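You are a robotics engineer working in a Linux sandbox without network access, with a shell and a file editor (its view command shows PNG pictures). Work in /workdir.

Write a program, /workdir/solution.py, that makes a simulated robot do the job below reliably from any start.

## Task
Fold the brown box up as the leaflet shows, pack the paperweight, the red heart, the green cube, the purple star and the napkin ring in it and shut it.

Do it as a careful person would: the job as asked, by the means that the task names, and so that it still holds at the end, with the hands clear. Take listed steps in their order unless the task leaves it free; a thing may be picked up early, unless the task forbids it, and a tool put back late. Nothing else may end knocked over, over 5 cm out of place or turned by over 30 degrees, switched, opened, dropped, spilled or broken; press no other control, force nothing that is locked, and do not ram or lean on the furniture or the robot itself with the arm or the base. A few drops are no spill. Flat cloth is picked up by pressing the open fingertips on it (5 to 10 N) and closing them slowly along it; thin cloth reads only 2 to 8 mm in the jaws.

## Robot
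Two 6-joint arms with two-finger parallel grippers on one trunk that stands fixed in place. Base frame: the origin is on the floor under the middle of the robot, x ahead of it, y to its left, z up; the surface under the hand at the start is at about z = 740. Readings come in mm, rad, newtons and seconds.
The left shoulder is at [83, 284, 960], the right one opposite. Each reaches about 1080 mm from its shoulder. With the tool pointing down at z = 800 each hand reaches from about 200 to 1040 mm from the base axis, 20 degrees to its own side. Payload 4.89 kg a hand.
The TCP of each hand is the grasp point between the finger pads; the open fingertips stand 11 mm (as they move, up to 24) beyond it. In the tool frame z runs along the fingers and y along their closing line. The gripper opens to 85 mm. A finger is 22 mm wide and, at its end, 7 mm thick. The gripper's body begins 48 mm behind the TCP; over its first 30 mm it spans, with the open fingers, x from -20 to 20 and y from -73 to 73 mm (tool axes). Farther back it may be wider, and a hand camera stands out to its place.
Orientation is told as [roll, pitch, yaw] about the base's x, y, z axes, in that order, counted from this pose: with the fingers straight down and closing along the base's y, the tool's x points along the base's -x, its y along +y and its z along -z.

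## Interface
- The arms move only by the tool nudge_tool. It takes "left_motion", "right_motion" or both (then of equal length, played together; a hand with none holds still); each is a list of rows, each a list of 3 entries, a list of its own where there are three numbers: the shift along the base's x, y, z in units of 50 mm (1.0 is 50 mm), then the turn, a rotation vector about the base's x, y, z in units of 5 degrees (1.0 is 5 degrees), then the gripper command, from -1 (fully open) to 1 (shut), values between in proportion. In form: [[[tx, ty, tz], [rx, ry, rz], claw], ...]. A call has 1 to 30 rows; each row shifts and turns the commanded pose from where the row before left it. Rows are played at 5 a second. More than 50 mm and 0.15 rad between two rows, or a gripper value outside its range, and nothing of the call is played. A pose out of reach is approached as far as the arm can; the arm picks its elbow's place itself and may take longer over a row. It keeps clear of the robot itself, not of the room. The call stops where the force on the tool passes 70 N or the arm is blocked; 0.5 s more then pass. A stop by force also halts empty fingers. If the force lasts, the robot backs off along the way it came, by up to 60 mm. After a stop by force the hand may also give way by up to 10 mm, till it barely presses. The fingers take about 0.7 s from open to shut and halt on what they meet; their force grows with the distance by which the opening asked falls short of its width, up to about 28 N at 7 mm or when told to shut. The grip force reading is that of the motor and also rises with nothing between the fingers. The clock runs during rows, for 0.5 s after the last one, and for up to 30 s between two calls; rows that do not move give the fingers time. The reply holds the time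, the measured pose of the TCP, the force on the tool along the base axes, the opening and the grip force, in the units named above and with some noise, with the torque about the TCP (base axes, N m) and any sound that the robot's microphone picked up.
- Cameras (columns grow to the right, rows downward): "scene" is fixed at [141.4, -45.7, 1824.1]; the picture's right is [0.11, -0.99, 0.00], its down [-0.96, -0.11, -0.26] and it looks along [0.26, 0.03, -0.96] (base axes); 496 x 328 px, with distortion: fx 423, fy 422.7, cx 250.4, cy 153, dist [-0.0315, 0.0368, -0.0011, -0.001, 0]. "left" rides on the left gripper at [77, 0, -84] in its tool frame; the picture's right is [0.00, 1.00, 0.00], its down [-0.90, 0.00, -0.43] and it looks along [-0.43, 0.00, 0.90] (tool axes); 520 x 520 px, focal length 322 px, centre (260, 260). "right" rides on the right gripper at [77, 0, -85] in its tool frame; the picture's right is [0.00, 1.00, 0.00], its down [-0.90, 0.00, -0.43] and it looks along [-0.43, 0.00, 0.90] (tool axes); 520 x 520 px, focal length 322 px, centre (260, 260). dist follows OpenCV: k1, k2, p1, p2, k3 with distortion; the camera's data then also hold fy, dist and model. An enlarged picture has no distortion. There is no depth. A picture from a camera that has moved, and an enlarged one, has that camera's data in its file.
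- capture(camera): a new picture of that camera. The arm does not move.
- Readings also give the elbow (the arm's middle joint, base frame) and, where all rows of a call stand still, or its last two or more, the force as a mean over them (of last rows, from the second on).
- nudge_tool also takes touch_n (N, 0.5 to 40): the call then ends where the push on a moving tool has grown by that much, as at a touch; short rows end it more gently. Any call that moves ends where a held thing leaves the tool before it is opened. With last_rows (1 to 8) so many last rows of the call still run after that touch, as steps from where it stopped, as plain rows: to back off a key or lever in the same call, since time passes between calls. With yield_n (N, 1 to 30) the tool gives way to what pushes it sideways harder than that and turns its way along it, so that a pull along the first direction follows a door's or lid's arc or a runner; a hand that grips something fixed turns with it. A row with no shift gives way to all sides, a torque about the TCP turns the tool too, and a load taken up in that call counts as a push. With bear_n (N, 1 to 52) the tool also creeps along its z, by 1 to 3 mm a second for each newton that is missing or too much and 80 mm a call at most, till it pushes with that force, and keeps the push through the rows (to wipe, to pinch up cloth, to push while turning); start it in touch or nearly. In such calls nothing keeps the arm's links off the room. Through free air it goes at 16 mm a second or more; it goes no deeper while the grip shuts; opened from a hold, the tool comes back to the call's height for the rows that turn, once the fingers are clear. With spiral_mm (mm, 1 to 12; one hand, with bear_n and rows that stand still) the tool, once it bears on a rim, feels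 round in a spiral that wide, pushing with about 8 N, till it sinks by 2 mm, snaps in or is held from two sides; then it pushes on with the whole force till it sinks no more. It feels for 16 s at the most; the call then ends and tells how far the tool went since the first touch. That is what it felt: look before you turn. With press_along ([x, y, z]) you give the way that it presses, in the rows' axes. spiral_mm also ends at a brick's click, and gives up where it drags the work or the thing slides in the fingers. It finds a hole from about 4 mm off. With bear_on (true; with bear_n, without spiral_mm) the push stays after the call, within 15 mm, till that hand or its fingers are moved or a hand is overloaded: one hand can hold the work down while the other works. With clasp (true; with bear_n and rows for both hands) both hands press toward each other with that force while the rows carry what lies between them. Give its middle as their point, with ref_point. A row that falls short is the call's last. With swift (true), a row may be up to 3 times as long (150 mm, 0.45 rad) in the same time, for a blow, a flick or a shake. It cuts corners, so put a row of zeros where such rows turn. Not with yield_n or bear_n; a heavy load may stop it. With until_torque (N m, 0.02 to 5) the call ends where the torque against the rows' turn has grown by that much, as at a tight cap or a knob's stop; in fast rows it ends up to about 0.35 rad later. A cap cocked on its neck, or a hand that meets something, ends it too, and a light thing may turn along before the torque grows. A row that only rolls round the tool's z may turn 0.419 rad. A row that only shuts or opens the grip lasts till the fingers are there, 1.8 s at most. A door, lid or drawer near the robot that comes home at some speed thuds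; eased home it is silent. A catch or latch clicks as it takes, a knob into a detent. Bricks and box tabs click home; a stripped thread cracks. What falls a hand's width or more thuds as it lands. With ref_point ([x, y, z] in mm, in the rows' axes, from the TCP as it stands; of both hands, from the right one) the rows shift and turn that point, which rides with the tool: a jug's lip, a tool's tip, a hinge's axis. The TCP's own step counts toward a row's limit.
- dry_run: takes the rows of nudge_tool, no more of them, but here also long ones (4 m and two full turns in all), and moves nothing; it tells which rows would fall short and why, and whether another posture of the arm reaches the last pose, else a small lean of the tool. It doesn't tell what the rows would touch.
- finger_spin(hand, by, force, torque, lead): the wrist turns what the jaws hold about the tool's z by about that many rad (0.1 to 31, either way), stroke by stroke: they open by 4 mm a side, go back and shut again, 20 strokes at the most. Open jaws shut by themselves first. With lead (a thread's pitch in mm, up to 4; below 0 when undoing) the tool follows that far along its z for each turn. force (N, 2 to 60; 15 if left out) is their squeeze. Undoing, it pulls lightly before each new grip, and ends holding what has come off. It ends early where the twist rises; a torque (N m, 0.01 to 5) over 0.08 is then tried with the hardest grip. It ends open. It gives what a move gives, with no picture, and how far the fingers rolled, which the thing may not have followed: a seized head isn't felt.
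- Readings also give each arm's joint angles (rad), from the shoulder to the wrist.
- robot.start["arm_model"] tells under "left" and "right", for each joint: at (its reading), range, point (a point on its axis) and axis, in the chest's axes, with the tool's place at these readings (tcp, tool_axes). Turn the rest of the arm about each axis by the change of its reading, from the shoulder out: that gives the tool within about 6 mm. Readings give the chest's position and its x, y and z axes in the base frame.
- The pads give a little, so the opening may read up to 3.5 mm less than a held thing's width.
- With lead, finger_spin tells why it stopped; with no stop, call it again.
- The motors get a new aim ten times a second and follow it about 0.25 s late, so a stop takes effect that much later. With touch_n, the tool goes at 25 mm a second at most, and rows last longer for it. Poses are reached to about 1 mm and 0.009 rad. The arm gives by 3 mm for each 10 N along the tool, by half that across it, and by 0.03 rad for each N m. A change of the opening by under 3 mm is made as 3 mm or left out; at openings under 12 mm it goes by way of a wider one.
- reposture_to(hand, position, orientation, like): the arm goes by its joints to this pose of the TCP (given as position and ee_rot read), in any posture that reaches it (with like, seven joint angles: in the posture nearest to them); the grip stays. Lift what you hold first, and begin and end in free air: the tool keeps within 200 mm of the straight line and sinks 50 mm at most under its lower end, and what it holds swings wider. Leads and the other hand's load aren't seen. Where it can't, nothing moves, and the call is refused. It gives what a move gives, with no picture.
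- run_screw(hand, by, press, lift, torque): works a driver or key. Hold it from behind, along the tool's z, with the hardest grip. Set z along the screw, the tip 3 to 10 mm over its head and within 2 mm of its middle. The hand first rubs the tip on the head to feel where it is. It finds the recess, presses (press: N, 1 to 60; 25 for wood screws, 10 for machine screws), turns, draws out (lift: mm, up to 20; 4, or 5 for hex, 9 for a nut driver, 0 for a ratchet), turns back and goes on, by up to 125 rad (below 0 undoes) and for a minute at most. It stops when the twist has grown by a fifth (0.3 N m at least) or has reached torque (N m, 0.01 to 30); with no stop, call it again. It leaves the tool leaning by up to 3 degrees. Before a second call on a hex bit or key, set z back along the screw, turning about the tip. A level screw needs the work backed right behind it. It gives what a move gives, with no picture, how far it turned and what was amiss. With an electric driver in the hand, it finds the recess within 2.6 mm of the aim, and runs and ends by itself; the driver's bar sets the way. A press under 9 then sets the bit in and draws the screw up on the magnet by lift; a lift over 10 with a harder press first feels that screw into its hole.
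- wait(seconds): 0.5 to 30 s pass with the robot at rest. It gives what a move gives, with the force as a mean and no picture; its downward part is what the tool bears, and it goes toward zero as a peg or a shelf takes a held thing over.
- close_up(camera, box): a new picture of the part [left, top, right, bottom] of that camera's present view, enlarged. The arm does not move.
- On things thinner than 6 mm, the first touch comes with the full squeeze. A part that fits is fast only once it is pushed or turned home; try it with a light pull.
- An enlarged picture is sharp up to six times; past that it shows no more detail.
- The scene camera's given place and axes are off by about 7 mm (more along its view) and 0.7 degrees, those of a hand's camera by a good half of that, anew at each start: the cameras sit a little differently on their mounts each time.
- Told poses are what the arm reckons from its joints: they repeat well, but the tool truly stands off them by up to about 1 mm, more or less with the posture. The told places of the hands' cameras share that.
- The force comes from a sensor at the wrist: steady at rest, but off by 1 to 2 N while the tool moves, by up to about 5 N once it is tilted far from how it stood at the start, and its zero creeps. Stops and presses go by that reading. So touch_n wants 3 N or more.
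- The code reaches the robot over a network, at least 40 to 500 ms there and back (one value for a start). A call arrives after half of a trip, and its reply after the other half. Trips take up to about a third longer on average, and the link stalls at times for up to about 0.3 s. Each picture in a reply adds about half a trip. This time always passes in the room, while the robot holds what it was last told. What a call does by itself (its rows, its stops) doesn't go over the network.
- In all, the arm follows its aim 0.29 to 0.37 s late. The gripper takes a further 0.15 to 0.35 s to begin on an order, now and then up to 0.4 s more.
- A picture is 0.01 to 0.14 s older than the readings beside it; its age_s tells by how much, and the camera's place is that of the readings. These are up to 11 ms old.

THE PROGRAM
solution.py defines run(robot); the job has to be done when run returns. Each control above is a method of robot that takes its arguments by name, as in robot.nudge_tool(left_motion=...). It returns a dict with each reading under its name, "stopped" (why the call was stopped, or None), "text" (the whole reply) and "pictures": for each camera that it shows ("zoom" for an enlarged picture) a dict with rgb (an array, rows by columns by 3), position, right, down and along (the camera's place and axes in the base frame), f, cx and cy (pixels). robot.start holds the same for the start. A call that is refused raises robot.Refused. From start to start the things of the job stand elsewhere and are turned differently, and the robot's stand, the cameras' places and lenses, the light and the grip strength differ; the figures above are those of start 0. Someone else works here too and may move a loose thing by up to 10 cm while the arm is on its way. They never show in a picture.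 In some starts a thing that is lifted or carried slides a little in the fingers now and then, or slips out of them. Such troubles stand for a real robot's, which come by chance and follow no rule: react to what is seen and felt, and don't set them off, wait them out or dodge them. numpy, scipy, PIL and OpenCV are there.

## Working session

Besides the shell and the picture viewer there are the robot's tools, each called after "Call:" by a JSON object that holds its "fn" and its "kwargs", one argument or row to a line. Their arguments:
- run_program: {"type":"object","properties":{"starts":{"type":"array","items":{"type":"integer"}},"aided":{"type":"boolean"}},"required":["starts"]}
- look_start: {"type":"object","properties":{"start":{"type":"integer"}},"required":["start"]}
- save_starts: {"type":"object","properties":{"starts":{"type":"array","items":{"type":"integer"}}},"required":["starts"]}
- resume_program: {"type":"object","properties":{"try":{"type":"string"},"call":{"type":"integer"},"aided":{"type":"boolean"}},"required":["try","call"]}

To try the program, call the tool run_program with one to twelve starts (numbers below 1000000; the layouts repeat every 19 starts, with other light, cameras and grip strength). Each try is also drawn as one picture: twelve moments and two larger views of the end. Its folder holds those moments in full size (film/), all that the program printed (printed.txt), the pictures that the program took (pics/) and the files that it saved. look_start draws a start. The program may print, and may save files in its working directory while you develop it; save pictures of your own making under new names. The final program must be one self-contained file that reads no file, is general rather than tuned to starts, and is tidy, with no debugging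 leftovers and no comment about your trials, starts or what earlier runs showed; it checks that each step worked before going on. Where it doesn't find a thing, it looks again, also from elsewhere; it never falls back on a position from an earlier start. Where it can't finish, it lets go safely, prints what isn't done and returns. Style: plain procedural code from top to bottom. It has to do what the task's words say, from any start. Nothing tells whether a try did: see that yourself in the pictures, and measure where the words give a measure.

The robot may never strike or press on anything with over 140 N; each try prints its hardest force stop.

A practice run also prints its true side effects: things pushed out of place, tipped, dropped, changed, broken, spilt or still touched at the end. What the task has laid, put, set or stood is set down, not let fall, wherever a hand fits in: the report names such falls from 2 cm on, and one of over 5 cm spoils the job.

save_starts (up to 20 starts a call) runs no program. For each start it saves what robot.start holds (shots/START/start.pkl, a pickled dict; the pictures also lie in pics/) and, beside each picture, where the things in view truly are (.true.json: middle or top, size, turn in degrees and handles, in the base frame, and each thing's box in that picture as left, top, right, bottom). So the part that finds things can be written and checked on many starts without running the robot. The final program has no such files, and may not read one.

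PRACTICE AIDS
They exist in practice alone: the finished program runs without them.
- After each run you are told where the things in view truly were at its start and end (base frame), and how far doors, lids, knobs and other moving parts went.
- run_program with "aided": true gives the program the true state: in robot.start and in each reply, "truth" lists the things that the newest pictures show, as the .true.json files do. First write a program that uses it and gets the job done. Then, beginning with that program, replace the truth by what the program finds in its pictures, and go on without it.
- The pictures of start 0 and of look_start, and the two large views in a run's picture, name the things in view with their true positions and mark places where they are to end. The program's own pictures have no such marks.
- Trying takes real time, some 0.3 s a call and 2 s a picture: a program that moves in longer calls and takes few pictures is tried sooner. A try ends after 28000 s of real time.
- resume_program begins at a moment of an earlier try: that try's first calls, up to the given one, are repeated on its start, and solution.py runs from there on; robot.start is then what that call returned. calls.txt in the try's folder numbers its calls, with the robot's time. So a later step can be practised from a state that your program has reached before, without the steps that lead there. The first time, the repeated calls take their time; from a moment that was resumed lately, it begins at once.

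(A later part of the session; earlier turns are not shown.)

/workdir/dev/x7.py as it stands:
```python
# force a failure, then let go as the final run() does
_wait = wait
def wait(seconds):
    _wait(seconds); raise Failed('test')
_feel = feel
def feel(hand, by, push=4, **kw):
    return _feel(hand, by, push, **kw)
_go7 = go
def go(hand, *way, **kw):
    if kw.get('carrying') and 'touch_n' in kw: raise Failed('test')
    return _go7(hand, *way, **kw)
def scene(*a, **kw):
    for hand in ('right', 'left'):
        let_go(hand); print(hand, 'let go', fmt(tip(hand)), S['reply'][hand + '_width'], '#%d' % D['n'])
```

```bash
cd /workdir; python3 dev/build.py pack_things 056_start19:pack_things looks=0 stops=1 only=zzz x=x7.py
```

```text
resume 056_start19 call 259
```

Call:
{"fn": "resume_program", "kwargs": {
  "try": "056_start19",
  "call": 259
}}

```text
start 19: the program ran to its end; ended at 723 s after 20 calls; force stops 0; side effects: none; picture: runs/059_start19/film.png
truly, at the start (base frame, mm): brown box middle [476.0, -155.0, 741.0], turned -176.0 degrees; paperweight middle [362.0, 334.0, 757.0], turned -172.0 degrees; brown box inside top [476.0, -157.0, 743.0], turned -176.0 degrees; red heart middle [443.0, 301.0, 757.0], turned -161.0 degrees; green cube middle [375.0, 246.0, 762.0], turned -150.0 degrees; purple star middle [458.0, 212.0, 757.0], turned -139.0 degrees; napkin ring middle [387.0, 159.0, 759.0], turned -128.0 degrees; brown box left front ear middle [581.0, -31.0, 741.0], turned to -0.0 degrees (shut 90.0, open 0.0); small carrying board middle [412.0, 252.0, 744.0], turned -172.0 degrees; brown box left side middle [589.0, -148.0, 741.0], turned to 0.0 degrees (shut 90.0, open 0.0); brown box front wall middle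 [468.0, -37.0, 741.0], turned to -0.0 degrees (shut 90.0, open 0.0); brown box wall top middle [466.0, -8.0, 741.0], turned to -0.0 degrees (shut 90.0, open 0.0); box leaflet middle [794.0, -71.0, 873.0], turned -85.0 degrees; brown box inner wall middle [464.0, 22.0, 741.0], turned to -0.0 degrees (shut 90.0, open 0.0); teal t-shirt middle [707.0, 568.0, 786.0], its own corners (two of the hem, then the upper outer ends) [[712.0, 596.0, 786.0], [614.0, 558.0, 741.0], [690.0, 594.0, 741.0], [780.0, 449.0, 741.0]], the middle of its top edge [695.0, 539.0, 747.0], 12% lying open; brown box left back ear middle [596.0, -265.0, 741.0], turned to 0.0 degrees (shut 90.0, open 0.0)
truly, at the end (base frame, mm): brown box middle [450.0, -262.0, 741.0], turned -180.0 degrees; paperweight middle [449.0, -219.0, 752.0], turned 151.0 degrees; brown box inside top [450.0, -263.0, 743.0], turned -180.0 degrees; red heart middle [443.0, 301.0, 757.0], turned -161.0 degrees; green cube middle [375.0, 246.0, 762.0], turned -150.0 degrees; purple star middle [458.0, 212.0, 757.0], turned -139.0 degrees; napkin ring middle [387.0, 159.0, 759.0], turned -128.0 degrees; brown box lid flap middle [451.0, -544.0, 884.0], turned to 58.8 degrees (shut 90.0, open 0.0); brown box right lid wing middle [369.0, -463.0, 836.0], turned to 90.3 degrees (shut 90.0, open 0.0); brown box lid middle [451.0, -471.0, 816.0], turned to -1.2 degrees (shut 90.0, open 0.0); brown box left lid wing middle [533.0, -463.0, 836.0], turned to 90.6 degrees (shut 90.0, open 0.0); small carrying board middle [412.0, 252.0, 744.0], turned -172.0 degrees; brown box back wall middle [451.0, -376.0, 756.0], turned to 33.2 degrees (shut 90.0, open 0.0); brown box right back ear middle [393.0, -349.0, 768.0], turned to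 91.4 degrees (shut 90.0, open 0.0); brown box left back ear middle [508.0, -349.0, 768.0], turned to 90.9 degrees (shut 90.0, open 0.0)
truly, parts that move: brown box left front ear turns from 90 (shut) to 0 (open) degrees: -0 at the start, -26.3 to 160 on the way, 89.6 at the end; brown box left side turns from 90 (shut) to 0 (open) degrees: 0 at the start, 0 to 145.8 on the way, 89.2 at the end; brown box front wall turns from 90 (shut) to 0 (open) degrees: -0 at the start, -0 to 93 on the way, 89.5 at the end; brown box wall top turns from 90 (shut) to 0 (open) degrees: -0 at the start, -0 to 91.6 on the way, 85.9 at the end; brown box inner wall turns from 90 (shut) to 0 (open) degrees: -0 at the start, -0 to 123 on the way, 93.3 at the end; brown box left back ear turns from 90 (shut) to 0 (open) degrees: 0 at the start, -26.3 to 157.6 on the way, 90.9 at the end; brown box back wall turns from 90 (shut) to 0 (open) degrees: -0 at the start, -0.2 to 90.5 on the way, 33.2 at the end; brown box right side turns from 90 (shut) to 0 (open) degrees: 0 at the start, 0 to 144.5 on the way, 89.2 at the end
== pack_things #259 back=32 
  paperweight planned 41.5 got 42.8 calls 270..271 tip (-0.9 42.4 77.9)
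line 1260, in go < line 964, in set_in_box < line 1223, in set_in_box < line 987, in pack < line 995, in pack_things < line 1235, in run <run_path>.Failed: test
#271 {'left': ('(-0.9 42.4 77.9)', '(0.1 0.3 -0.1)'), 'right': ('(-30.5 -337.5 348.4)', '(0.1 0.5 -0.3)')}
right let go (-30.6 -337.8 349.4) 85.3 #273
left let go (-29.1 461.1 340.8) 57.1 #279
```

```bash
cd /workdir && python3 dev/build.py final && wc solution.py && sed -n 1,330p solution.py
```

```text
 1140  6544 49569 solution.py
"""Folds the flat mailer box as its leaflet shows, packs the five things in it and shuts it.

Lengths are in mm and angles in degrees. The box's own frame has its origin on the table under the
middle of the box's floor, u toward the far side wall, v toward the front wall and z up.
"""
import re

import cv2
import numpy as np
from scipy.optimize import least_squares
from scipy.spatial.transform import Rotation

TABLE = 740.0
HALF = 1.35                                         # half the card's thickness
U, V, UP = np.eye(3)
DOWN_TOOL = np.diag([-1.0, 1.0, -1.0])
ARM_FOOT = {'left': np.array([60.0, 420.0]), 'right': np.array([60.0, -420.0])}
OTHER = {'left': 'right', 'right': 'left'}
PARK = {'left': (420, 200, 1100), 'right': (420, -600, 1100)}
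WORK_PLACE = {'x': 446, 'y': -260, 'yaw': 1}
STILL = (None, None, None, 3)

S = {}                                              # the robot, its last reply, its aims and the box


class Failed(Exception):
    """A step could not be done."""


def vec(*values):
    return np.array(values, float)


def turn(axis, angle):
    return Rotation.from_rotvec(np.radians(angle) * np.asarray(axis, float)).as_matrix()


def cos(angle):
    return np.cos(np.radians(angle))


def sin(angle):
    return np.sin(np.radians(angle))


def whole(half):
    return half + [(-u, v) for u, v in half[::-1]]


def star(corners, outer, inner):
    return [(r * cos(i * 180 / corners), r * sin(i * 180 / corners)) for i, r in enumerate([outer, inner] * corners)]


# Each thing to pack: its range of hues, its height and its outline.
THINGS = {
    'paperweight': ((204, 243), 19, star(3, 23.7, 23.7)),
    'red heart': ((335, 373), 18, whole([(0, -24.5)] + [(10 + 13.5 * cos(a), 5 + 13.5 * sin(a)) for a in range(-45, 136, 15)])),
    'green cube': ((90, 161), 28, star(2, 19, 19)),
    'purple star': ((247, 305), 18, star(5, 26.5, 13)),
    'napkin ring': ((163, 202), 22, star(12, 22, 22)),
}
# Places in the box that the gripper can get at, each with the side on which its camera then is.
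SLOTS = [((0, 42), V), ((0, -54), V), ((0, -6), V), ((49, -6), -U), ((-49, -6), -U)]
SLOTS += [((u, v), V) for u in (-20, 20) for v in (42, -54)] + [((u, v), -U) for u in (-49, 49) for v in (15, -25)]

# Each panel of the flat blank: its parent, a point of its crease, the way it points, its outline.
PANELS = {
    'floor': (None, (0, -91.5), V, whole([(86.5, -91.5), (86.5, 91.5)])),
    'front': ('floor', (0, 91.5), V, whole([(87.5, 91.5), (87.5, 144.7)])),
    'top': ('front', (0, 144.7), V, whole([(85, 144.7), (84, 151.7)])),
    'inner': ('top', (0, 151.7), V, whole([(84, 151.7), (80.5, 203.5)])),
    'back': (None, (0, -91.5), -V, whole([(87.5, -91.5), (87.5, -144.7)])),
    'lid': ('back', (0, -144.7), -V, whole([(82, -144.7), (82, -317.7)])),
    'flap': ('lid', (0, -317.7), -V, whole([(76.5, -317.7), (65, -361.5)])),
}
SIDE = {1: 'far', -1: 'near'}
END = {1: 'front', -1: 'back'}
for s, side in SIDE.items():
    PANELS[f'{side} side'] = ('floor', (s * 86.5, 0), s * U, [
        (s * u, v) for u, v in [(86.5, -88.5), (139.5, -88.5), (139.5, 88.5), (86.5, 88.5)]])
    PANELS[f'{side} wing'] = ('lid', (s * 82, 0), s * U, [
        (s * u, v) for u, v in [(82, -148), (98.5, -158), (111.5, -173), (120.3, -188), (126.5, -202),
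                                (126.5, -293), (82, -310)]])
    for e, end in END.items():
        PANELS[f'{side} {end} ear'] = (f'{side} side', (0, e * 88.5), e * V, [
            (s * u, e * v) for u, v in [(89, 88.5), (138, 88.5), (138, 128), (128, 147.7), (89, 147.7)]])


# ---------------------------------------------------------------- moving the hands
# A way point is (TCP position, tool axes, opening, least number of rows); None keeps what was before.

def pose(hand):
    reply = S['reply']
    axes = Rotation.from_euler('xyz', reply[hand + '_ee_rot']).as_matrix() @ DOWN_TOOL
    return vec(*reply[hand + '_position']), axes


def rows_through(hand, way):
    """The poses and openings of the rows that take a hand through its way points."""
    p, R = S['aim'][hand]
    opening = S['opening'][hand]
    rows = []
    for q, Q, wanted, least in way:
        q, Q, wanted = p if q is None else q, R if Q is None else Q, opening if wanted is None else wanted
        spin = Rotation.from_matrix(Q @ R.T).as_rotvec(degrees=True)
        count = int(np.ceil(max(least, np.linalg.norm(q - p) / 40, np.linalg.norm(spin) / 7.5)))
        for f in np.arange(1, count + 1) / count:
            rows.append((p + f * (q - p), turn(spin, f) @ R, opening + f * (wanted - opening)))
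        p, R, opening = q, Q, wanted
    return rows


def move(left=(), right=(), carrying=False, **options):
    """Plays the hands' way points together. Returns why it stopped, or None."""
    plan = {hand: rows_through(hand, way) for hand, way in (('left', left), ('right', right)) if way}
    count = max(len(rows) for rows in plan.values())
    for rows in plan.values():
        rows += rows[-1:] * (count - len(rows))
    done = 0
    while done < count:
        motions = {}
        for hand, rows in plan.items():
            motions[hand + '_motion'] = []
            for q, Q, opening in rows[done:done + 30]:
                p, R = S['aim'][hand]
                spin = Rotation.from_matrix(Q @ R.T).as_rotvec(degrees=True)
                motions[hand + '_motion'].append([list((q - p) / 50), list(spin / 5), float(np.clip(1 - opening / 42.5, -1, 1))])
                S['aim'][hand], S['opening'][hand] = (q, Q), opening
        reply = S['reply'] = S['robot'].nudge_tool(**motions, **options)
        S['clicks'] += sum(line.count('click') for line in reply['text'].splitlines() if 'heard' in line)
        stop = reply['stopped']
        short = any(np.linalg.norm(pose(h)[0] - S['aim'][h][0]) > 36
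                    or np.trace(pose(h)[1] @ S['aim'][h][1].T) < 1 + 2 * cos(8) for h in plan)
        if stop or short or 'bear_n' in options:
            S['aim'].update({hand: pose(hand) for hand in plan})
        if stop and 'left the tool' in stop and not carrying:
            row = done + int(re.search(r'row (\d+)', stop).group(1))
            done = min(max(row - 2, done), count - 1)
            for hand, rows in plan.items():
                S['opening'][hand] = rows[done][2]
                rows[done:done + 1] = (rows_through(hand, [(*rows[done], 4)]) + rows[done:done + 1] * 30)[:6]
            count += 5
        elif stop and ('as much as was asked' in stop or 'left the tool' in stop):
            return stop
        elif stop:
            raise Failed('a hand was stopped: ' + stop)
        elif short and 'bear_n' not in options:
            raise Failed('a hand could not reach its aim')
        else:
            done += 30
    return None


def go(hand, *way, **options):
    return move(**{hand: way}, **options)


def wait(seconds):
    S['reply'] = S['robot'].wait(seconds=seconds)


def box_axes():
    return turn(UP, S['box']['yaw'])


def box_origin():
    return vec(S['box']['x'], S['box']['y'], TABLE)


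def in_box_frame(points):
    return (points - box_origin()) @ box_axes()


def force(hand):
    """The force on a hand, along the box's axes."""
    return box_axes().T @ S['reply'][hand + '_ft_force']


def tool(camera_side, lean=0.0, toward=UP):
    """Tool axes with the camera on that side and the hand leaning over that way (box frame)."""
    z = -UP * cos(lean) - toward * sin(lean)
    x = camera_side - (camera_side @ z) * z
    x = x / np.linalg.norm(x)
    return box_axes() @ np.column_stack([x, np.cross(z, x), z])


def tip_offset(axes, opening, finger=None):
    """From the TCP to the point between the fingertips, or to the pad's end of the finger on that side."""
    length = np.sqrt(57.5 ** 2 - (opening / 2 - 5.7) ** 2) - 33.1
    side = 0 if finger is None else np.sign(axes[:, 1] @ box_axes() @ finger)
    return axes @ vec(0, side * opening / 2, length)


def at(point, axes, opening, finger=None, rows=1):
    """The way point that puts the fingertips at this point of the box frame."""
    return box_origin() + box_axes() @ point - tip_offset(axes, opening, finger), axes, opening, rows


def tip(hand, finger=None):
    """Where the fingertips are, in the box frame."""
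    p, axes = pose(hand)
    return in_box_frame(p + tip_offset(axes, S['opening'][hand], finger))


def shifted(hand, by, rows=1):
    """The way point that lies by this much (box frame) from the hand's present aim."""
    return S['aim'][hand][0] + box_axes() @ by, None, None, rows


def jaws(hand, opening):
    go(hand, (None, None, opening, 4), STILL)


def rise(hand, height):
    """Takes the fingertips straight up to this height over the table, unless they are higher."""
    for _ in range(2):                              # a hand that pressed ends short the first time
        missing = height - tip(hand)[2]
        if missing > 4:
            go(hand, shifted(hand, UP * min(missing, 15), 2), shifted(hand, UP * missing))
        S['aim'][hand] = pose(hand)


def travel(hand, goal, clear=100):
    """Takes a hand to a way point, passing over everything lower than clear."""
    rise(hand, clear)
    over = vec(*goal[0][:2], max(goal[0][2], TABLE + clear + 15))
    go(hand, (over, goal[1], goal[2], 1), goal, STILL)


def park(hand, clear=100):
    travel(hand, (vec(*PARK[hand]), DOWN_TOOL, None, 1), clear)


def feel(hand, by, push=4, **options):
    """Moves slowly by this much at most, till the hand touches. Returns why it stopped, or None."""
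    return go(hand, shifted(hand, by, int(np.linalg.norm(by) / 1.7) + 1), touch_n=push, **options)


def come_down(hand, goal, clear=100):
    """Like travel, but the way down is slow and ends at a touch. Tells whether the hand got there."""
    travel(hand, (vec(*goal[0][:2], TABLE + clear + 15), *goal[1:]), clear)
    return not go(hand, goal, STILL, touch_n=8)


def bear_down(hand, push):
    go(hand, STILL, bear_n=push, bear_on=True, press_along=[0, 0, -1])


# ---------------------------------------------------------------- seeing the box

def camera(pic):
    """Place and axes (right, down, along) of a picture's camera, with its mount's error taken off."""
    axes = np.column_stack([pic['right'], pic['down'], pic['along']])
    error = S['mount'][pic['hand']]
    return pic['position'] + axes @ error[:3], axes @ turn(error[3:], 1)


def project(pic, points):
    place, axes = camera(pic)
    p = (points - place) @ axes
    return pic['f'] * p[..., :2] / np.maximum(p[..., 2:], 1) + (pic['cx'], pic['cy'])


def unproject(pic, pixels, z):
    """The points at height z that these pixels show."""
    place, axes = camera(pic)
    rays = np.column_stack([(pixels - (pic['cx'], pic['cy'])) / pic['f'], np.ones(len(pixels))]) @ axes.T
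    return place + rays * (z - place[2]) / np.minimum(rays[:, 2:], -0.05)


def sample(image, pixels):
    pixels = pixels.astype(np.float32)
    return cv2.remap(image, pixels[..., 0], pixels[..., 1], cv2.INTER_LINEAR, borderValue=np.nan)


def warmth_of(pic):
    """The logarithm of red over blue at each pixel, nan where it is too dark to tell."""
    rgb = cv2.GaussianBlur(pic['rgb'].astype(np.float32), (0, 0), 0.7) + 4
    light = rgb.mean(axis=2)
    return np.where(light > 0.3 * np.percentile(light, 70), np.log(rgb[..., 0] / rgb[..., 2]), np.nan)


def tones_of(pic):
    """The warmth of the table, the warmth of the card and the table's colour, in a picture full of both."""
    warmth = warmth_of(pic)
    counts = np.histogram(warmth, bins=80, range=(-0.6, 1.4))[0].astype(np.float32)
    counts = cv2.GaussianBlur(counts[None], (0, 0), 1.5)[0]
    middles = np.linspace(-0.6, 1.4, 81)[:-1] + 0.0125
    _, table, card = max((counts[i] * counts[j], middles[i], middles[j])
                         for i in range(80) for j in range(i + 14, min(i + 34, 80)))
    return vec(table, card, *np.median(pic['rgb'][np.abs(warmth - table) < 0.05], axis=0))


def card_image(pic):
    """1 where the picture has the card's colour, 0 where it has the table's, nan where it tells nothing."""
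    table, card = (S['tones'][pic['hand']] if S['tones'] else tones_of(pic))[:2]
    return np.clip((warmth_of(pic) - table) / (card - table), 0, 1).astype(np.float32)


def panel_frames(box):
    """For each panel, the turn and shift that take the flat blank's points to the base frame."""
    frames = {None: (turn(UP, box['yaw']), vec(box['x'], box['y'], TABLE + HALF))}
    for name, (parent, point, out, _) in PANELS.items():
        R, t = frames[parent]
        fold, point = turn(np.cross(out, UP), box[name]), vec(*point, 0)
        frames[name] = (R @ fold, t + R @ (point - fold @ point))
    return frames


def slab(name):
    return np.array([(u, v, z) for u, v in PANELS[name][3] for z in (-HALF, HALF)], float)


def placed(frames, name, points):
    return points @ frames[name][0].T + frames[name][1]


def outline(pic, box):
    """Points along the box's expected outline: their panels, places on the blank and outward normals."""
    frames = panel_frames(box)
    mask = np.zeros(pic['rgb'].shape[:2], np.float32)
    names, points, pixels, normals = [], [], [], []
    for name in PANELS:
        corners = slab(name)
        px = project(pic, placed(frames, name, corners))
        hull = cv2.convexHull(px.astype(np.float32), returnPoints=False).ravel()
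        cv2.fillConvexPoly(mask, np.int32(px[hull] * 16), 1, shift=4)
        for a, b in zip(hull, np.roll(hull, -1)):
            along = px[b] - px[a]
            count = int(min(np.linalg.norm(along), 600) / 5)
```

```bash
cd /workdir; ls; ls src
```

```text
dev
pics
runs
shots
solution.py
src
start0
view
a_head.py
b_move.py
c_see.py
d_look.py
e_fold.py
f_pack.py
g_shut.py
z_run.py
```

```bash
cd /workdir && sed -n 330,740p solution.py
```

```text
            count = int(min(np.linalg.norm(along), 600) / 5)
            if count < 2:
                continue
            new = corners[a] + np.linspace(0, 1, count + 1)[1:-1, None] * (corners[b] - corners[a])
            names += [name] * len(new)
            points += list(new)
            pixels += list(project(pic, placed(frames, name, new)))
            normals += [vec(along[1], -along[0]) / np.linalg.norm(along)] * len(new)
    names, points, pixels, normals = (np.array(a) for a in (names, points, pixels, normals))
    beyond = sample(mask, pixels[:, None] + vec(2.5, 5, 8)[:, None] * normals[:, None])
    free = (beyond < 0.5).all(axis=1)
    return names[free], points[free], pixels[free], normals[free]


def card_covered(pic, box):
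    """By how many pixels card outweighs table within the box's expected silhouette."""
    frames = panel_frames(box)
    mask = np.zeros(pic['card'].shape, np.uint8)
    for name in PANELS:
        cv2.fillConvexPoly(mask, cv2.convexHull(np.int32(project(pic, placed(frames, name, slab(name))).round())), 1)
    return np.nansum(pic['card'][mask > 0] - 0.5)


def find_edges(pic, pixels, normals, reach):
    """How far along each normal the nearest step from card to table lies; nan where there is none."""
    steps = np.arange(-reach - 3, reach + 3.1, 0.5)
    k = sample(pic['card'], pixels[:, None] + steps[:, None] * normals[:, None])
    a, b = k[:, 6:-7], k[:, 7:-6]
    edge = (a >= 0.5) & (b < 0.5) & (k[:, :-13] > 0.65) & (k[:, 13:] < 0.35)
    where = np.where(edge, steps[6:-7] + 0.5 * (a - 0.5) / np.maximum(a - b, 1e-3), np.inf)
    nearest = where[np.arange(len(k)), np.abs(where).argmin(axis=1)]
    return np.where(np.isfinite(nearest), nearest, np.nan)


def fit_box(pics, box, loose=(), calibrate=False, reaches=(16, 10, 5, 3)):
    """Fits the box's place and the loose creases' angles to its outline in the pictures.

    With calibrate the cameras' mounts are fitted too. The result also tells how many points of the
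    outline match ('points') and what share they are of those in sight ('share').
    """
    keys = ['x', 'y', 'yaw', *loose]
    hands = sorted({pic['hand'] for pic in pics}) if calibrate else []
    prior = np.concatenate([[box[k] for k in keys]] + [np.zeros(6) for _ in hands])
    spread = np.concatenate([[100, 100, 50] + [30] * len(loose)] + [[1.5] * 3 + [0.15] * 3 for _ in hands])
    leeway = np.concatenate([2 * spread[:len(keys)], 30 * spread[len(keys):]])
    values = np.concatenate([prior[:len(keys)]] + [S['mount'][hand] for hand in hands])
    box = dict(box)

    def adopt(values):
        box.update(zip(keys, values))
        S['mount'].update(zip(hands, values[len(keys):].reshape(-1, 6)))

    def misfit(values, matches):
        adopt(values)
        frames = panel_frames(box)
        errors = [(values - prior) / spread]
        for pic, names, points, targets, normals in matches:
            world = np.zeros_like(points)
            for name in set(names):
                world[names == name] = placed(frames, name, points[names == name])
            errors.append(((project(pic, world) - targets) * normals).sum(axis=1))
        return np.concatenate(errors)

    for reach in reaches:
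        matches = []
        for pic in pics:
            names, points, pixels, normals = outline(pic, box)
            if len(names):
                shift = find_edges(pic, pixels, normals, reach)
                ok = np.isfinite(shift)
                matches.append((pic, names[ok], points[ok], (pixels + shift[:, None] * normals)[ok], normals[ok]))
        values = least_squares(misfit, values, args=(matches,), loss='cauchy', f_scale=reach / 4, max_nfev=12,
                               x_scale='jac', bounds=(prior - leeway, prior + leeway)).x
        adopt(values)
    seen = matched = 0
    for pic in pics:
        _, _, pixels, normals = outline(pic, box)
        if len(pixels):
            near = sample(pic['card'], pixels[:, None] + vec(-4, 0, 4)[:, None] * normals[:, None])
            seen += np.isfinite(near).all(axis=1).sum()
            matched += (np.abs(find_edges(pic, pixels, normals, 3)) < 2).sum()
    return dict(box, points=matched, share=matched / max(seen, 1))


def search_box(pics, box, reach, yaws):
    """The place within reach of box's, and the one of these yaws, at which its shape best covers card."""
    cell, half = 4.0, 110
    span = np.arange(-half - reach // cell, half + reach // cell + 1) * cell
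    grid = np.stack([*np.meshgrid(box['x'] + span, box['y'] + span), np.full((len(span),) * 2, TABLE)], axis=-1)
    maps = [np.nan_to_num(sample(pic['card'], project(pic, grid)) - 0.5) for pic in pics]
    best = (-np.inf, None)
    for yaw in yaws:
        frames = panel_frames(dict(box, yaw=yaw))
        score = 0
        for pic, seen in zip(pics, maps):
            eye = camera(pic)[0]
            shape = np.zeros((2 * half + 1,) * 2, np.float32)
            for name in PANELS:
                p = placed(frames, name, slab(name)) - eye
                shadow = eye[:2] + p[:, :2] * (TABLE - eye[2]) / np.minimum(p[:, 2:], -20)
                cells = ((shadow - (box['x'], box['y'])) / cell + half).astype(np.float32)
                cv2.fillConvexPoly(shape, np.int32(cv2.convexHull(cells).round()), 1)
            rim = cv2.dilate(shape, np.ones((11, 11))) - shape
            core = cv2.erode(shape, np.ones((11, 11)))
            score = score + cv2.matchTemplate(seen, shape - 0.7 * core - rim, cv2.TM_CCORR)
        _, top, _, (i, j) = cv2.minMaxLoc(score)
        if top > best[0]:
            best = (top, dict(box, x=box['x'] + span[half + i], y=box['y'] + span[half + j], yaw=yaw))
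    return best[1]


def picture(hand):
    pic = dict(S['robot'].capture(camera=hand)['pictures'][hand], hand=hand)
    for key in ('position', 'right', 'down', 'along'):
        pic[key] = vec(*pic[key])
    pic['card'] = card_image(pic)
    return pic


def matches_well(box):
    return box['share'] > 0.55 and box['points'] > 70


def survey():
    """Finds the flat blank, and learns from views all round it how the cameras sit on their mounts."""
    for x, y in ((420, -200), (480, -300), (380, -100)):
        move(left=[(vec(x, y + 400, 1216), DOWN_TOOL, 85, 1), STILL], right=[(vec(x, y, 1216), DOWN_TOOL, 85, 1), STILL])
        pics = [picture('left'), picture('right')]
        S['box'] = fit_box(pics, search_box(pics, dict(S['box'], x=480, y=-100), 400, range(-60, 61, 3)), calibrate=True)
        if not matches_well(S['box']):
            continue
        for hand, v in (('left', 0), ('right', -60)):
            park(OTHER[hand])
            home = box_axes().T @ vec(*ARM_FOOT[hand] - box_origin()[:2], 0)
            for swing, height in ((-80, 300), (0, 170), (80, 260)):
                go(hand, at(vec(0, v, height), tool(turn(UP, swing) @ home), 85), STILL)
                pics.append(picture(hand))
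        S['box'] = fit_box(pics, S['box'], calibrate=True)
        if all(matches_well(fit_box([pic], S['box'], reaches=())) for pic in pics[2:]):
            S['tones'] = {hand: np.median([tones_of(pic) for pic in pics[2:] if pic['hand'] == hand], axis=0) for hand in ARM_FOOT}
            return
    raise Failed('the flat box was not found')


def look_at_box(hand, v=-70, height=280, loose=(), opening=85, u=0):
    """Measures anew where the box is and how far its loose creases are folded. Returns the picture."""
    for shift, reach in ((vec(0, 0, 0), 120), (vec(40, -30, 60), 120), (vec(-30, 0, 120), 340)):
        travel(hand, at(vec(u, v, height) + shift, tool(-U), opening))
        pics = [picture(hand)]
        box = fit_box(pics, S['box'], loose)
        if box['share'] < 0.8:
            found = fit_box(pics, search_box(pics, S['box'], reach, S['box']['yaw'] + np.arange(-42, 43, 3)), loose)
            box = max(box, found, key=lambda b: b['points'])
        if matches_well(box):
            S['box'] = box
            return pics[0]
    raise Failed('the box was not recognised')


# ---------------------------------------------------------------- folding

def swung(crease, out, way, radius, angle, behind=HALF):
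    """The point at this radius, that far behind a panel that has swung from out toward way."""
    along, face = out * cos(angle) + way * sin(angle), way * cos(angle) - out * sin(angle)
    return crease + radius * along - behind * face


def push_on_edge(hand, out, push):
    """Moves the finger in against a panel's edge till it pushes this hard. Returns how far it went."""
    start, free = tip(hand, out), force(hand)
    go(hand, shifted(hand, -out * 11, 3), STILL, touch_n=28)
    for _ in range(5):
        missing = push - (force(hand) - free) @ out
        if missing < 0:
            break
        go(hand, shifted(hand, -out * np.clip((missing + 1) / 2.2, 1, 4)), STILL)
    return (start - tip(hand, out)) @ out


def hook_up(hand, crease, out, length, camera_side, give=1.5):
    """Lifts a flat panel by its edge with the pad of one open finger, till it leans on it at 60 degrees.

    A first short lift sets the crease a little, so that the finger then gets under the edge.
    give is how much the panel shortens as it bends.
    """
    axes = tool(camera_side, 3, out)
    beside = vec(*(crease + out * (length + 7))[:2], 0)
    travel(hand, at(beside + UP * 6, axes, 85, out), 80)
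    free = force(hand)
    feel(hand, -UP * 10, 3)
    if tip(hand, out)[2] > 2.2:
        return False
    # The arm's give lifts a finger that pulls toward the arm's foot, and wedges one that pushes away from it.
    reach = pose(hand)[0][:2] - ARM_FOOT[hand]
    pull = (box_axes() @ out)[:2] @ reach / np.linalg.norm(reach)
    height = np.clip(tip(hand, out)[2], -0.3, 0.6) + np.interp(pull, (-0.5, 0.4), (0.3, -1.5))
    for first, last, push in ((0, 24, 14), (7, 60, 9)) * 3:
        go(hand, at(beside + UP * height, axes, 85, out, 2))
        went = push_on_edge(hand, out, push)
        if went < 3:                                # wedged on the table
            height += 0.8
        elif went > 20:                             # slid over the edge
            height = max(height - 0.9, -2)
        start = swung(0, out, UP, length, first, 0) - UP * 1.5
        go(hand, *[shifted(hand, swung(0, out, UP, length - give * min(1, (angle - first) / 15), angle, 0) - start)
                   for angle in np.linspace(first, last, 8)[1:]], STILL)
        if first and (force(hand) - free) @ out > 1:
            return True
        go(hand, at(beside + UP * tip(hand, out)[2], axes, 85, out))
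    return False


def fold_flat_panel(name, along, length, camera_side, over, need, look):
    """Folds a flat panel with the right hand, past its place so that it springs back to it."""
    _, point, out, _ = PANELS[name]
    crease = vec(*point, HALF) + along
    for _ in range(4):
        axes = tool(camera_side, 3, out)
        if S['box'][name] > 45:
            behind = swung(crease, out, UP, length - 9, S['box'][name] - 10, 12)
            travel('right', at(behind, axes, 85, out), 80)
        elif not hook_up('right', crease, out, length, camera_side):
            look(())
            continue
        way = [at(swung(crease, out, UP, length - 9, angle), axes, 85, out) for angle in np.linspace(85, over, 8)]
        go('right', *way)
        wait(5)
        go('right', *way[::-2], at(crease + out * 35 + UP * (length - 8), axes, 85, out))
        S['box'][name] = 0.6 * over - 7
        look((name,))
        if S['box'][name] > need:
            return
    raise Failed(f'the {name} did not stay folded')


def hold_down(hand, point, stance, opening, push, look, clear=100):
    """Presses the card onto the table at this point; the other hand then looks whether it is the right spot."""
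    for _ in range(3):
        park(OTHER[hand], clear)
        if come_down(hand, at(point + UP * 12, tool(*stance), opening), clear) and feel(hand, -UP * 16):
            bear_down(hand, push)
            look()
            if np.linalg.norm(tip(hand) - point) < 15:
                return
        park(hand, clear)
        look()
    raise Failed('the box could not be held down')


def hold_floor(hand):
    """Holds the box's floor down with this hand leaning away from the other one."""
    if hand == 'left':
        hold_down('left', V * 55, (V, 25, V), 30, 40, lambda: look_at_box('right'))
    else:
        hold_down('right', -V * 40, (-V, 25, -V), 30, 35, lambda: look_at_box('left', 60))


def fold_side(s):
    for end in END.values():
        S['box'][f'{SIDE[s]} {end} ear'] = -10
    fold_flat_panel(f'{SIDE[s]} side', -35 * V, 53, -V, 155, 75, lambda loose: look_at_box('right', loose=loose))


def draw_to_work_place(s=-1, loose=()):
    """Slides the box by a raised side to where both hands reach all of it, unless it is there."""
    park('left')
    for _ in range(4):
        look_at_box('right', loose=loose)
        start = dict(S['box'])
        off = {key: goal - start[key] for key, goal in WORK_PLACE.items()}
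        if np.hypot(off['x'], off['y']) < 25 and abs(off['yaw']) < 7:
            return
        if come_down('right', at(vec(s * 88, -45, 24), tool(-V), 40)):
            jaws('right', 0)
            way = []
            for f in np.linspace(0, 1, 16)[1:]:
                S['box'].update({key: start[key] + f * off[key] for key in off})
                way.append(at(vec(s * 86.5, -45, 24), tool(-V), 0))
            go('right', *way, STILL)
            jaws('right', 40)
    raise Failed('the box could not be drawn within reach')


def fold_sides():
    """Leaflet step 2. The first side is the one with more room beside it."""
    hold_floor('left')
    first = -1 if S['box']['x'] >= 440 else 1
    fold_side(first)
    draw_to_work_place(first, [f'{SIDE[first]} side'])
    hold_floor('left')
    fold_side(-first)


def fold_ear(hand, s, e):
    """Swings an ear in with the shut fingers. They push low, or the side would tip and jam the ear."""
    name, out, inward = f'{SIDE[s]} {END[e]} ear', e * V, -s * U

    def peg(angle, behind=12):
        crease = vec(s * 86.5, e * 88.5, np.interp(angle, (0, 90), (11, 16)))
        return at(swung(crease, out, inward, 40, angle, behind), tool(-U, np.interp(angle, (0, 90), (45, 0)), out), 0)

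    travel(hand, peg(-38), 80)
    way = [peg(angle) for angle in np.linspace(-38, 160, 15)]
    if go(hand, *way[1:], touch_n=12):
        go(hand, shifted(hand, (out - inward) * 6, 2))
        return False
    wait(5)
    go(hand, *way[:8:-1], peg(75, 16))
    S['box'][name] = 95
    return True


def ear_stands_out(pic, s, e):
    """Whether the picture shows card where this ear would be if it were not folded in."""
    covered = [card_covered(pic, {**S['box'], f'{SIDE[s]} {END[e]} ear': angle}) for angle in (95, 10, 0, -10, -20)]
    return max(covered[1:]) > covered[0]


def fold_ear_pair(hand, e, look_from):
    out = list(SIDE)
    for _ in range(3):
        jammed = [s for s in out if not fold_ear(hand, s, e)]
        pic = look_at_box(hand, look_from, loose=['far side', 'near side'])
        out = [s for s in SIDE if s in jammed or ear_stands_out(pic, s, e)]
        if not out:
            return
    raise Failed(f'the {END[e]} ears did not fold in')


def fold_ears():
    """Leaflet step 3. Each hand folds the ears at its end while the other one holds the floor."""
    fold_ear_pair('right', -1, -70)
    draw_to_work_place()
    hold_floor('right')
    fold_ear_pair('left', 1, 60)


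def raise_front_wall():
    """Leaflet step 4, with the left hand while the right one holds the floor."""
    crease, axes = vec(0, 91.5, HALF), tool(-U, 3, V)
    for _ in range(3):
        look_at_box('left', 60, 240)
        if hook_up('left', crease, V, 112, -U, give=4):
            way = [at(swung(crease, V, UP, 95, angle), axes, 85, V) for angle in (70, 80, 90, 98)]
            go('left', *way)
            wait(4)
            go('left', *way[::-1], at(swung(crease, V, UP, 125, 50), axes, 85, V), shifted('left', vec(0, 0, 0)))
            S['box'].update(front=48, top=8, inner=2)
            look_at_box('left', 60, 240, loose=['front'])
            if S['box']['front'] > 30:
                return
    raise Failed('the front wall did not come up')


def roll_inner_wall():
    """Leaflet step 5: one finger rolls the inner wall over the ears, the other one backs the front wall."""
    crease, top = vec(0, 91.5, HALF), vec(0, 88, 54.5)
    rest = S['box']['front']
    axes = tool(-U, 25, V)
    travel('left', at(swung(crease, V, UP, 98, rest - 12, 14), axes, 85, -V), 130)
    go('left', *[at(swung(crease, V, UP, 98, angle, 8), axes, 85, -V) for angle in np.linspace(rest, 90, 5)])
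    for angle, lean, opening in ((20, 25, 85), (40, 25, 85), (60, 22, 85), (80, 19, 80), (100, 17, 72), (115, 15, 65)):
        behind = 8 - 7 * min(1, angle / 90)
        go('left', at(swung(top, UP, -V, 42, angle, behind), tool(-U, lean, V), opening, -V, 3))
    for v, z, lean, opening in ((55, 30, 15, 55), (62, 27, 12, 38), (70, 25, 8, 25), (76, 25, 4, 19), (80, 25, 0, 16)):
        go('left', at(vec(0, v, z), tool(-U, lean, V), opening, -V, 4))
    S['box'].update(front=90, top=88, inner=92)


def lock_inner_wall():
    """The right hand presses on the rolled wall while the left one pinches it, till its tabs click."""
    S['clicks'] = 0
    upright = tool(-U)
    go('left', at(vec(-40, 88, 25), upright, 16, rows=4), at(vec(-40, 88, 14), upright, 16, rows=3))
    jaws('left', 0)
    travel('right', at(vec(60, 87.5, 70), tool(-V, 35, U), 0))
    if not feel('right', -UP * 18):
        raise Failed('the top of the front wall was not felt')
    for push, nudge in ((38, 0), (42, 1.5), (46, -3), (46, 3), (30, -1.5), (50, 0)):
        bear_down('right', push)
        go('left', shifted('left', V * nudge))
        jaws('left', 0)
        jaws('left', 15)
        wait(1)
        if S['clicks'] >= 2:
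            break
    bear_down('right', 46)
    wait(3)
    park('right')
    jaws('left', 40)
    S['box'].update({f'{side} side': 89 for side in SIDE.values()})
    look_at_box('left', 20, 240, loose=['front'])
    if S['box']['front'] < 80:
        raise Failed('the tabs of the inner wall did not lock')
    S['box']['front'] = 90


def on_front_wall(tilt, opening, out=0):
    """The way point with the jaws over the front wall, when the tray is tilted about its back crease."""
    crease, R = vec(0, -91.5, HALF), turn(U, tilt)
    return at(crease + R @ (vec(0, 88, 18 + out) - crease), tool(-U, tilt, -V), opening)


def swing_tray(*tilts):
    """Takes the tray by its front wall, swings it about its back crease through these tilts and lets go."""
    tilt = S['box']['floor']
    travel('right', on_front_wall(tilt, 55, 55), 200)
    if not go('right', on_front_wall(tilt, 55), touch_n=8):
        jaws('right', 0)
    if not 5 < S['reply']['right_width'] < 14:
        jaws('right', 55)
```

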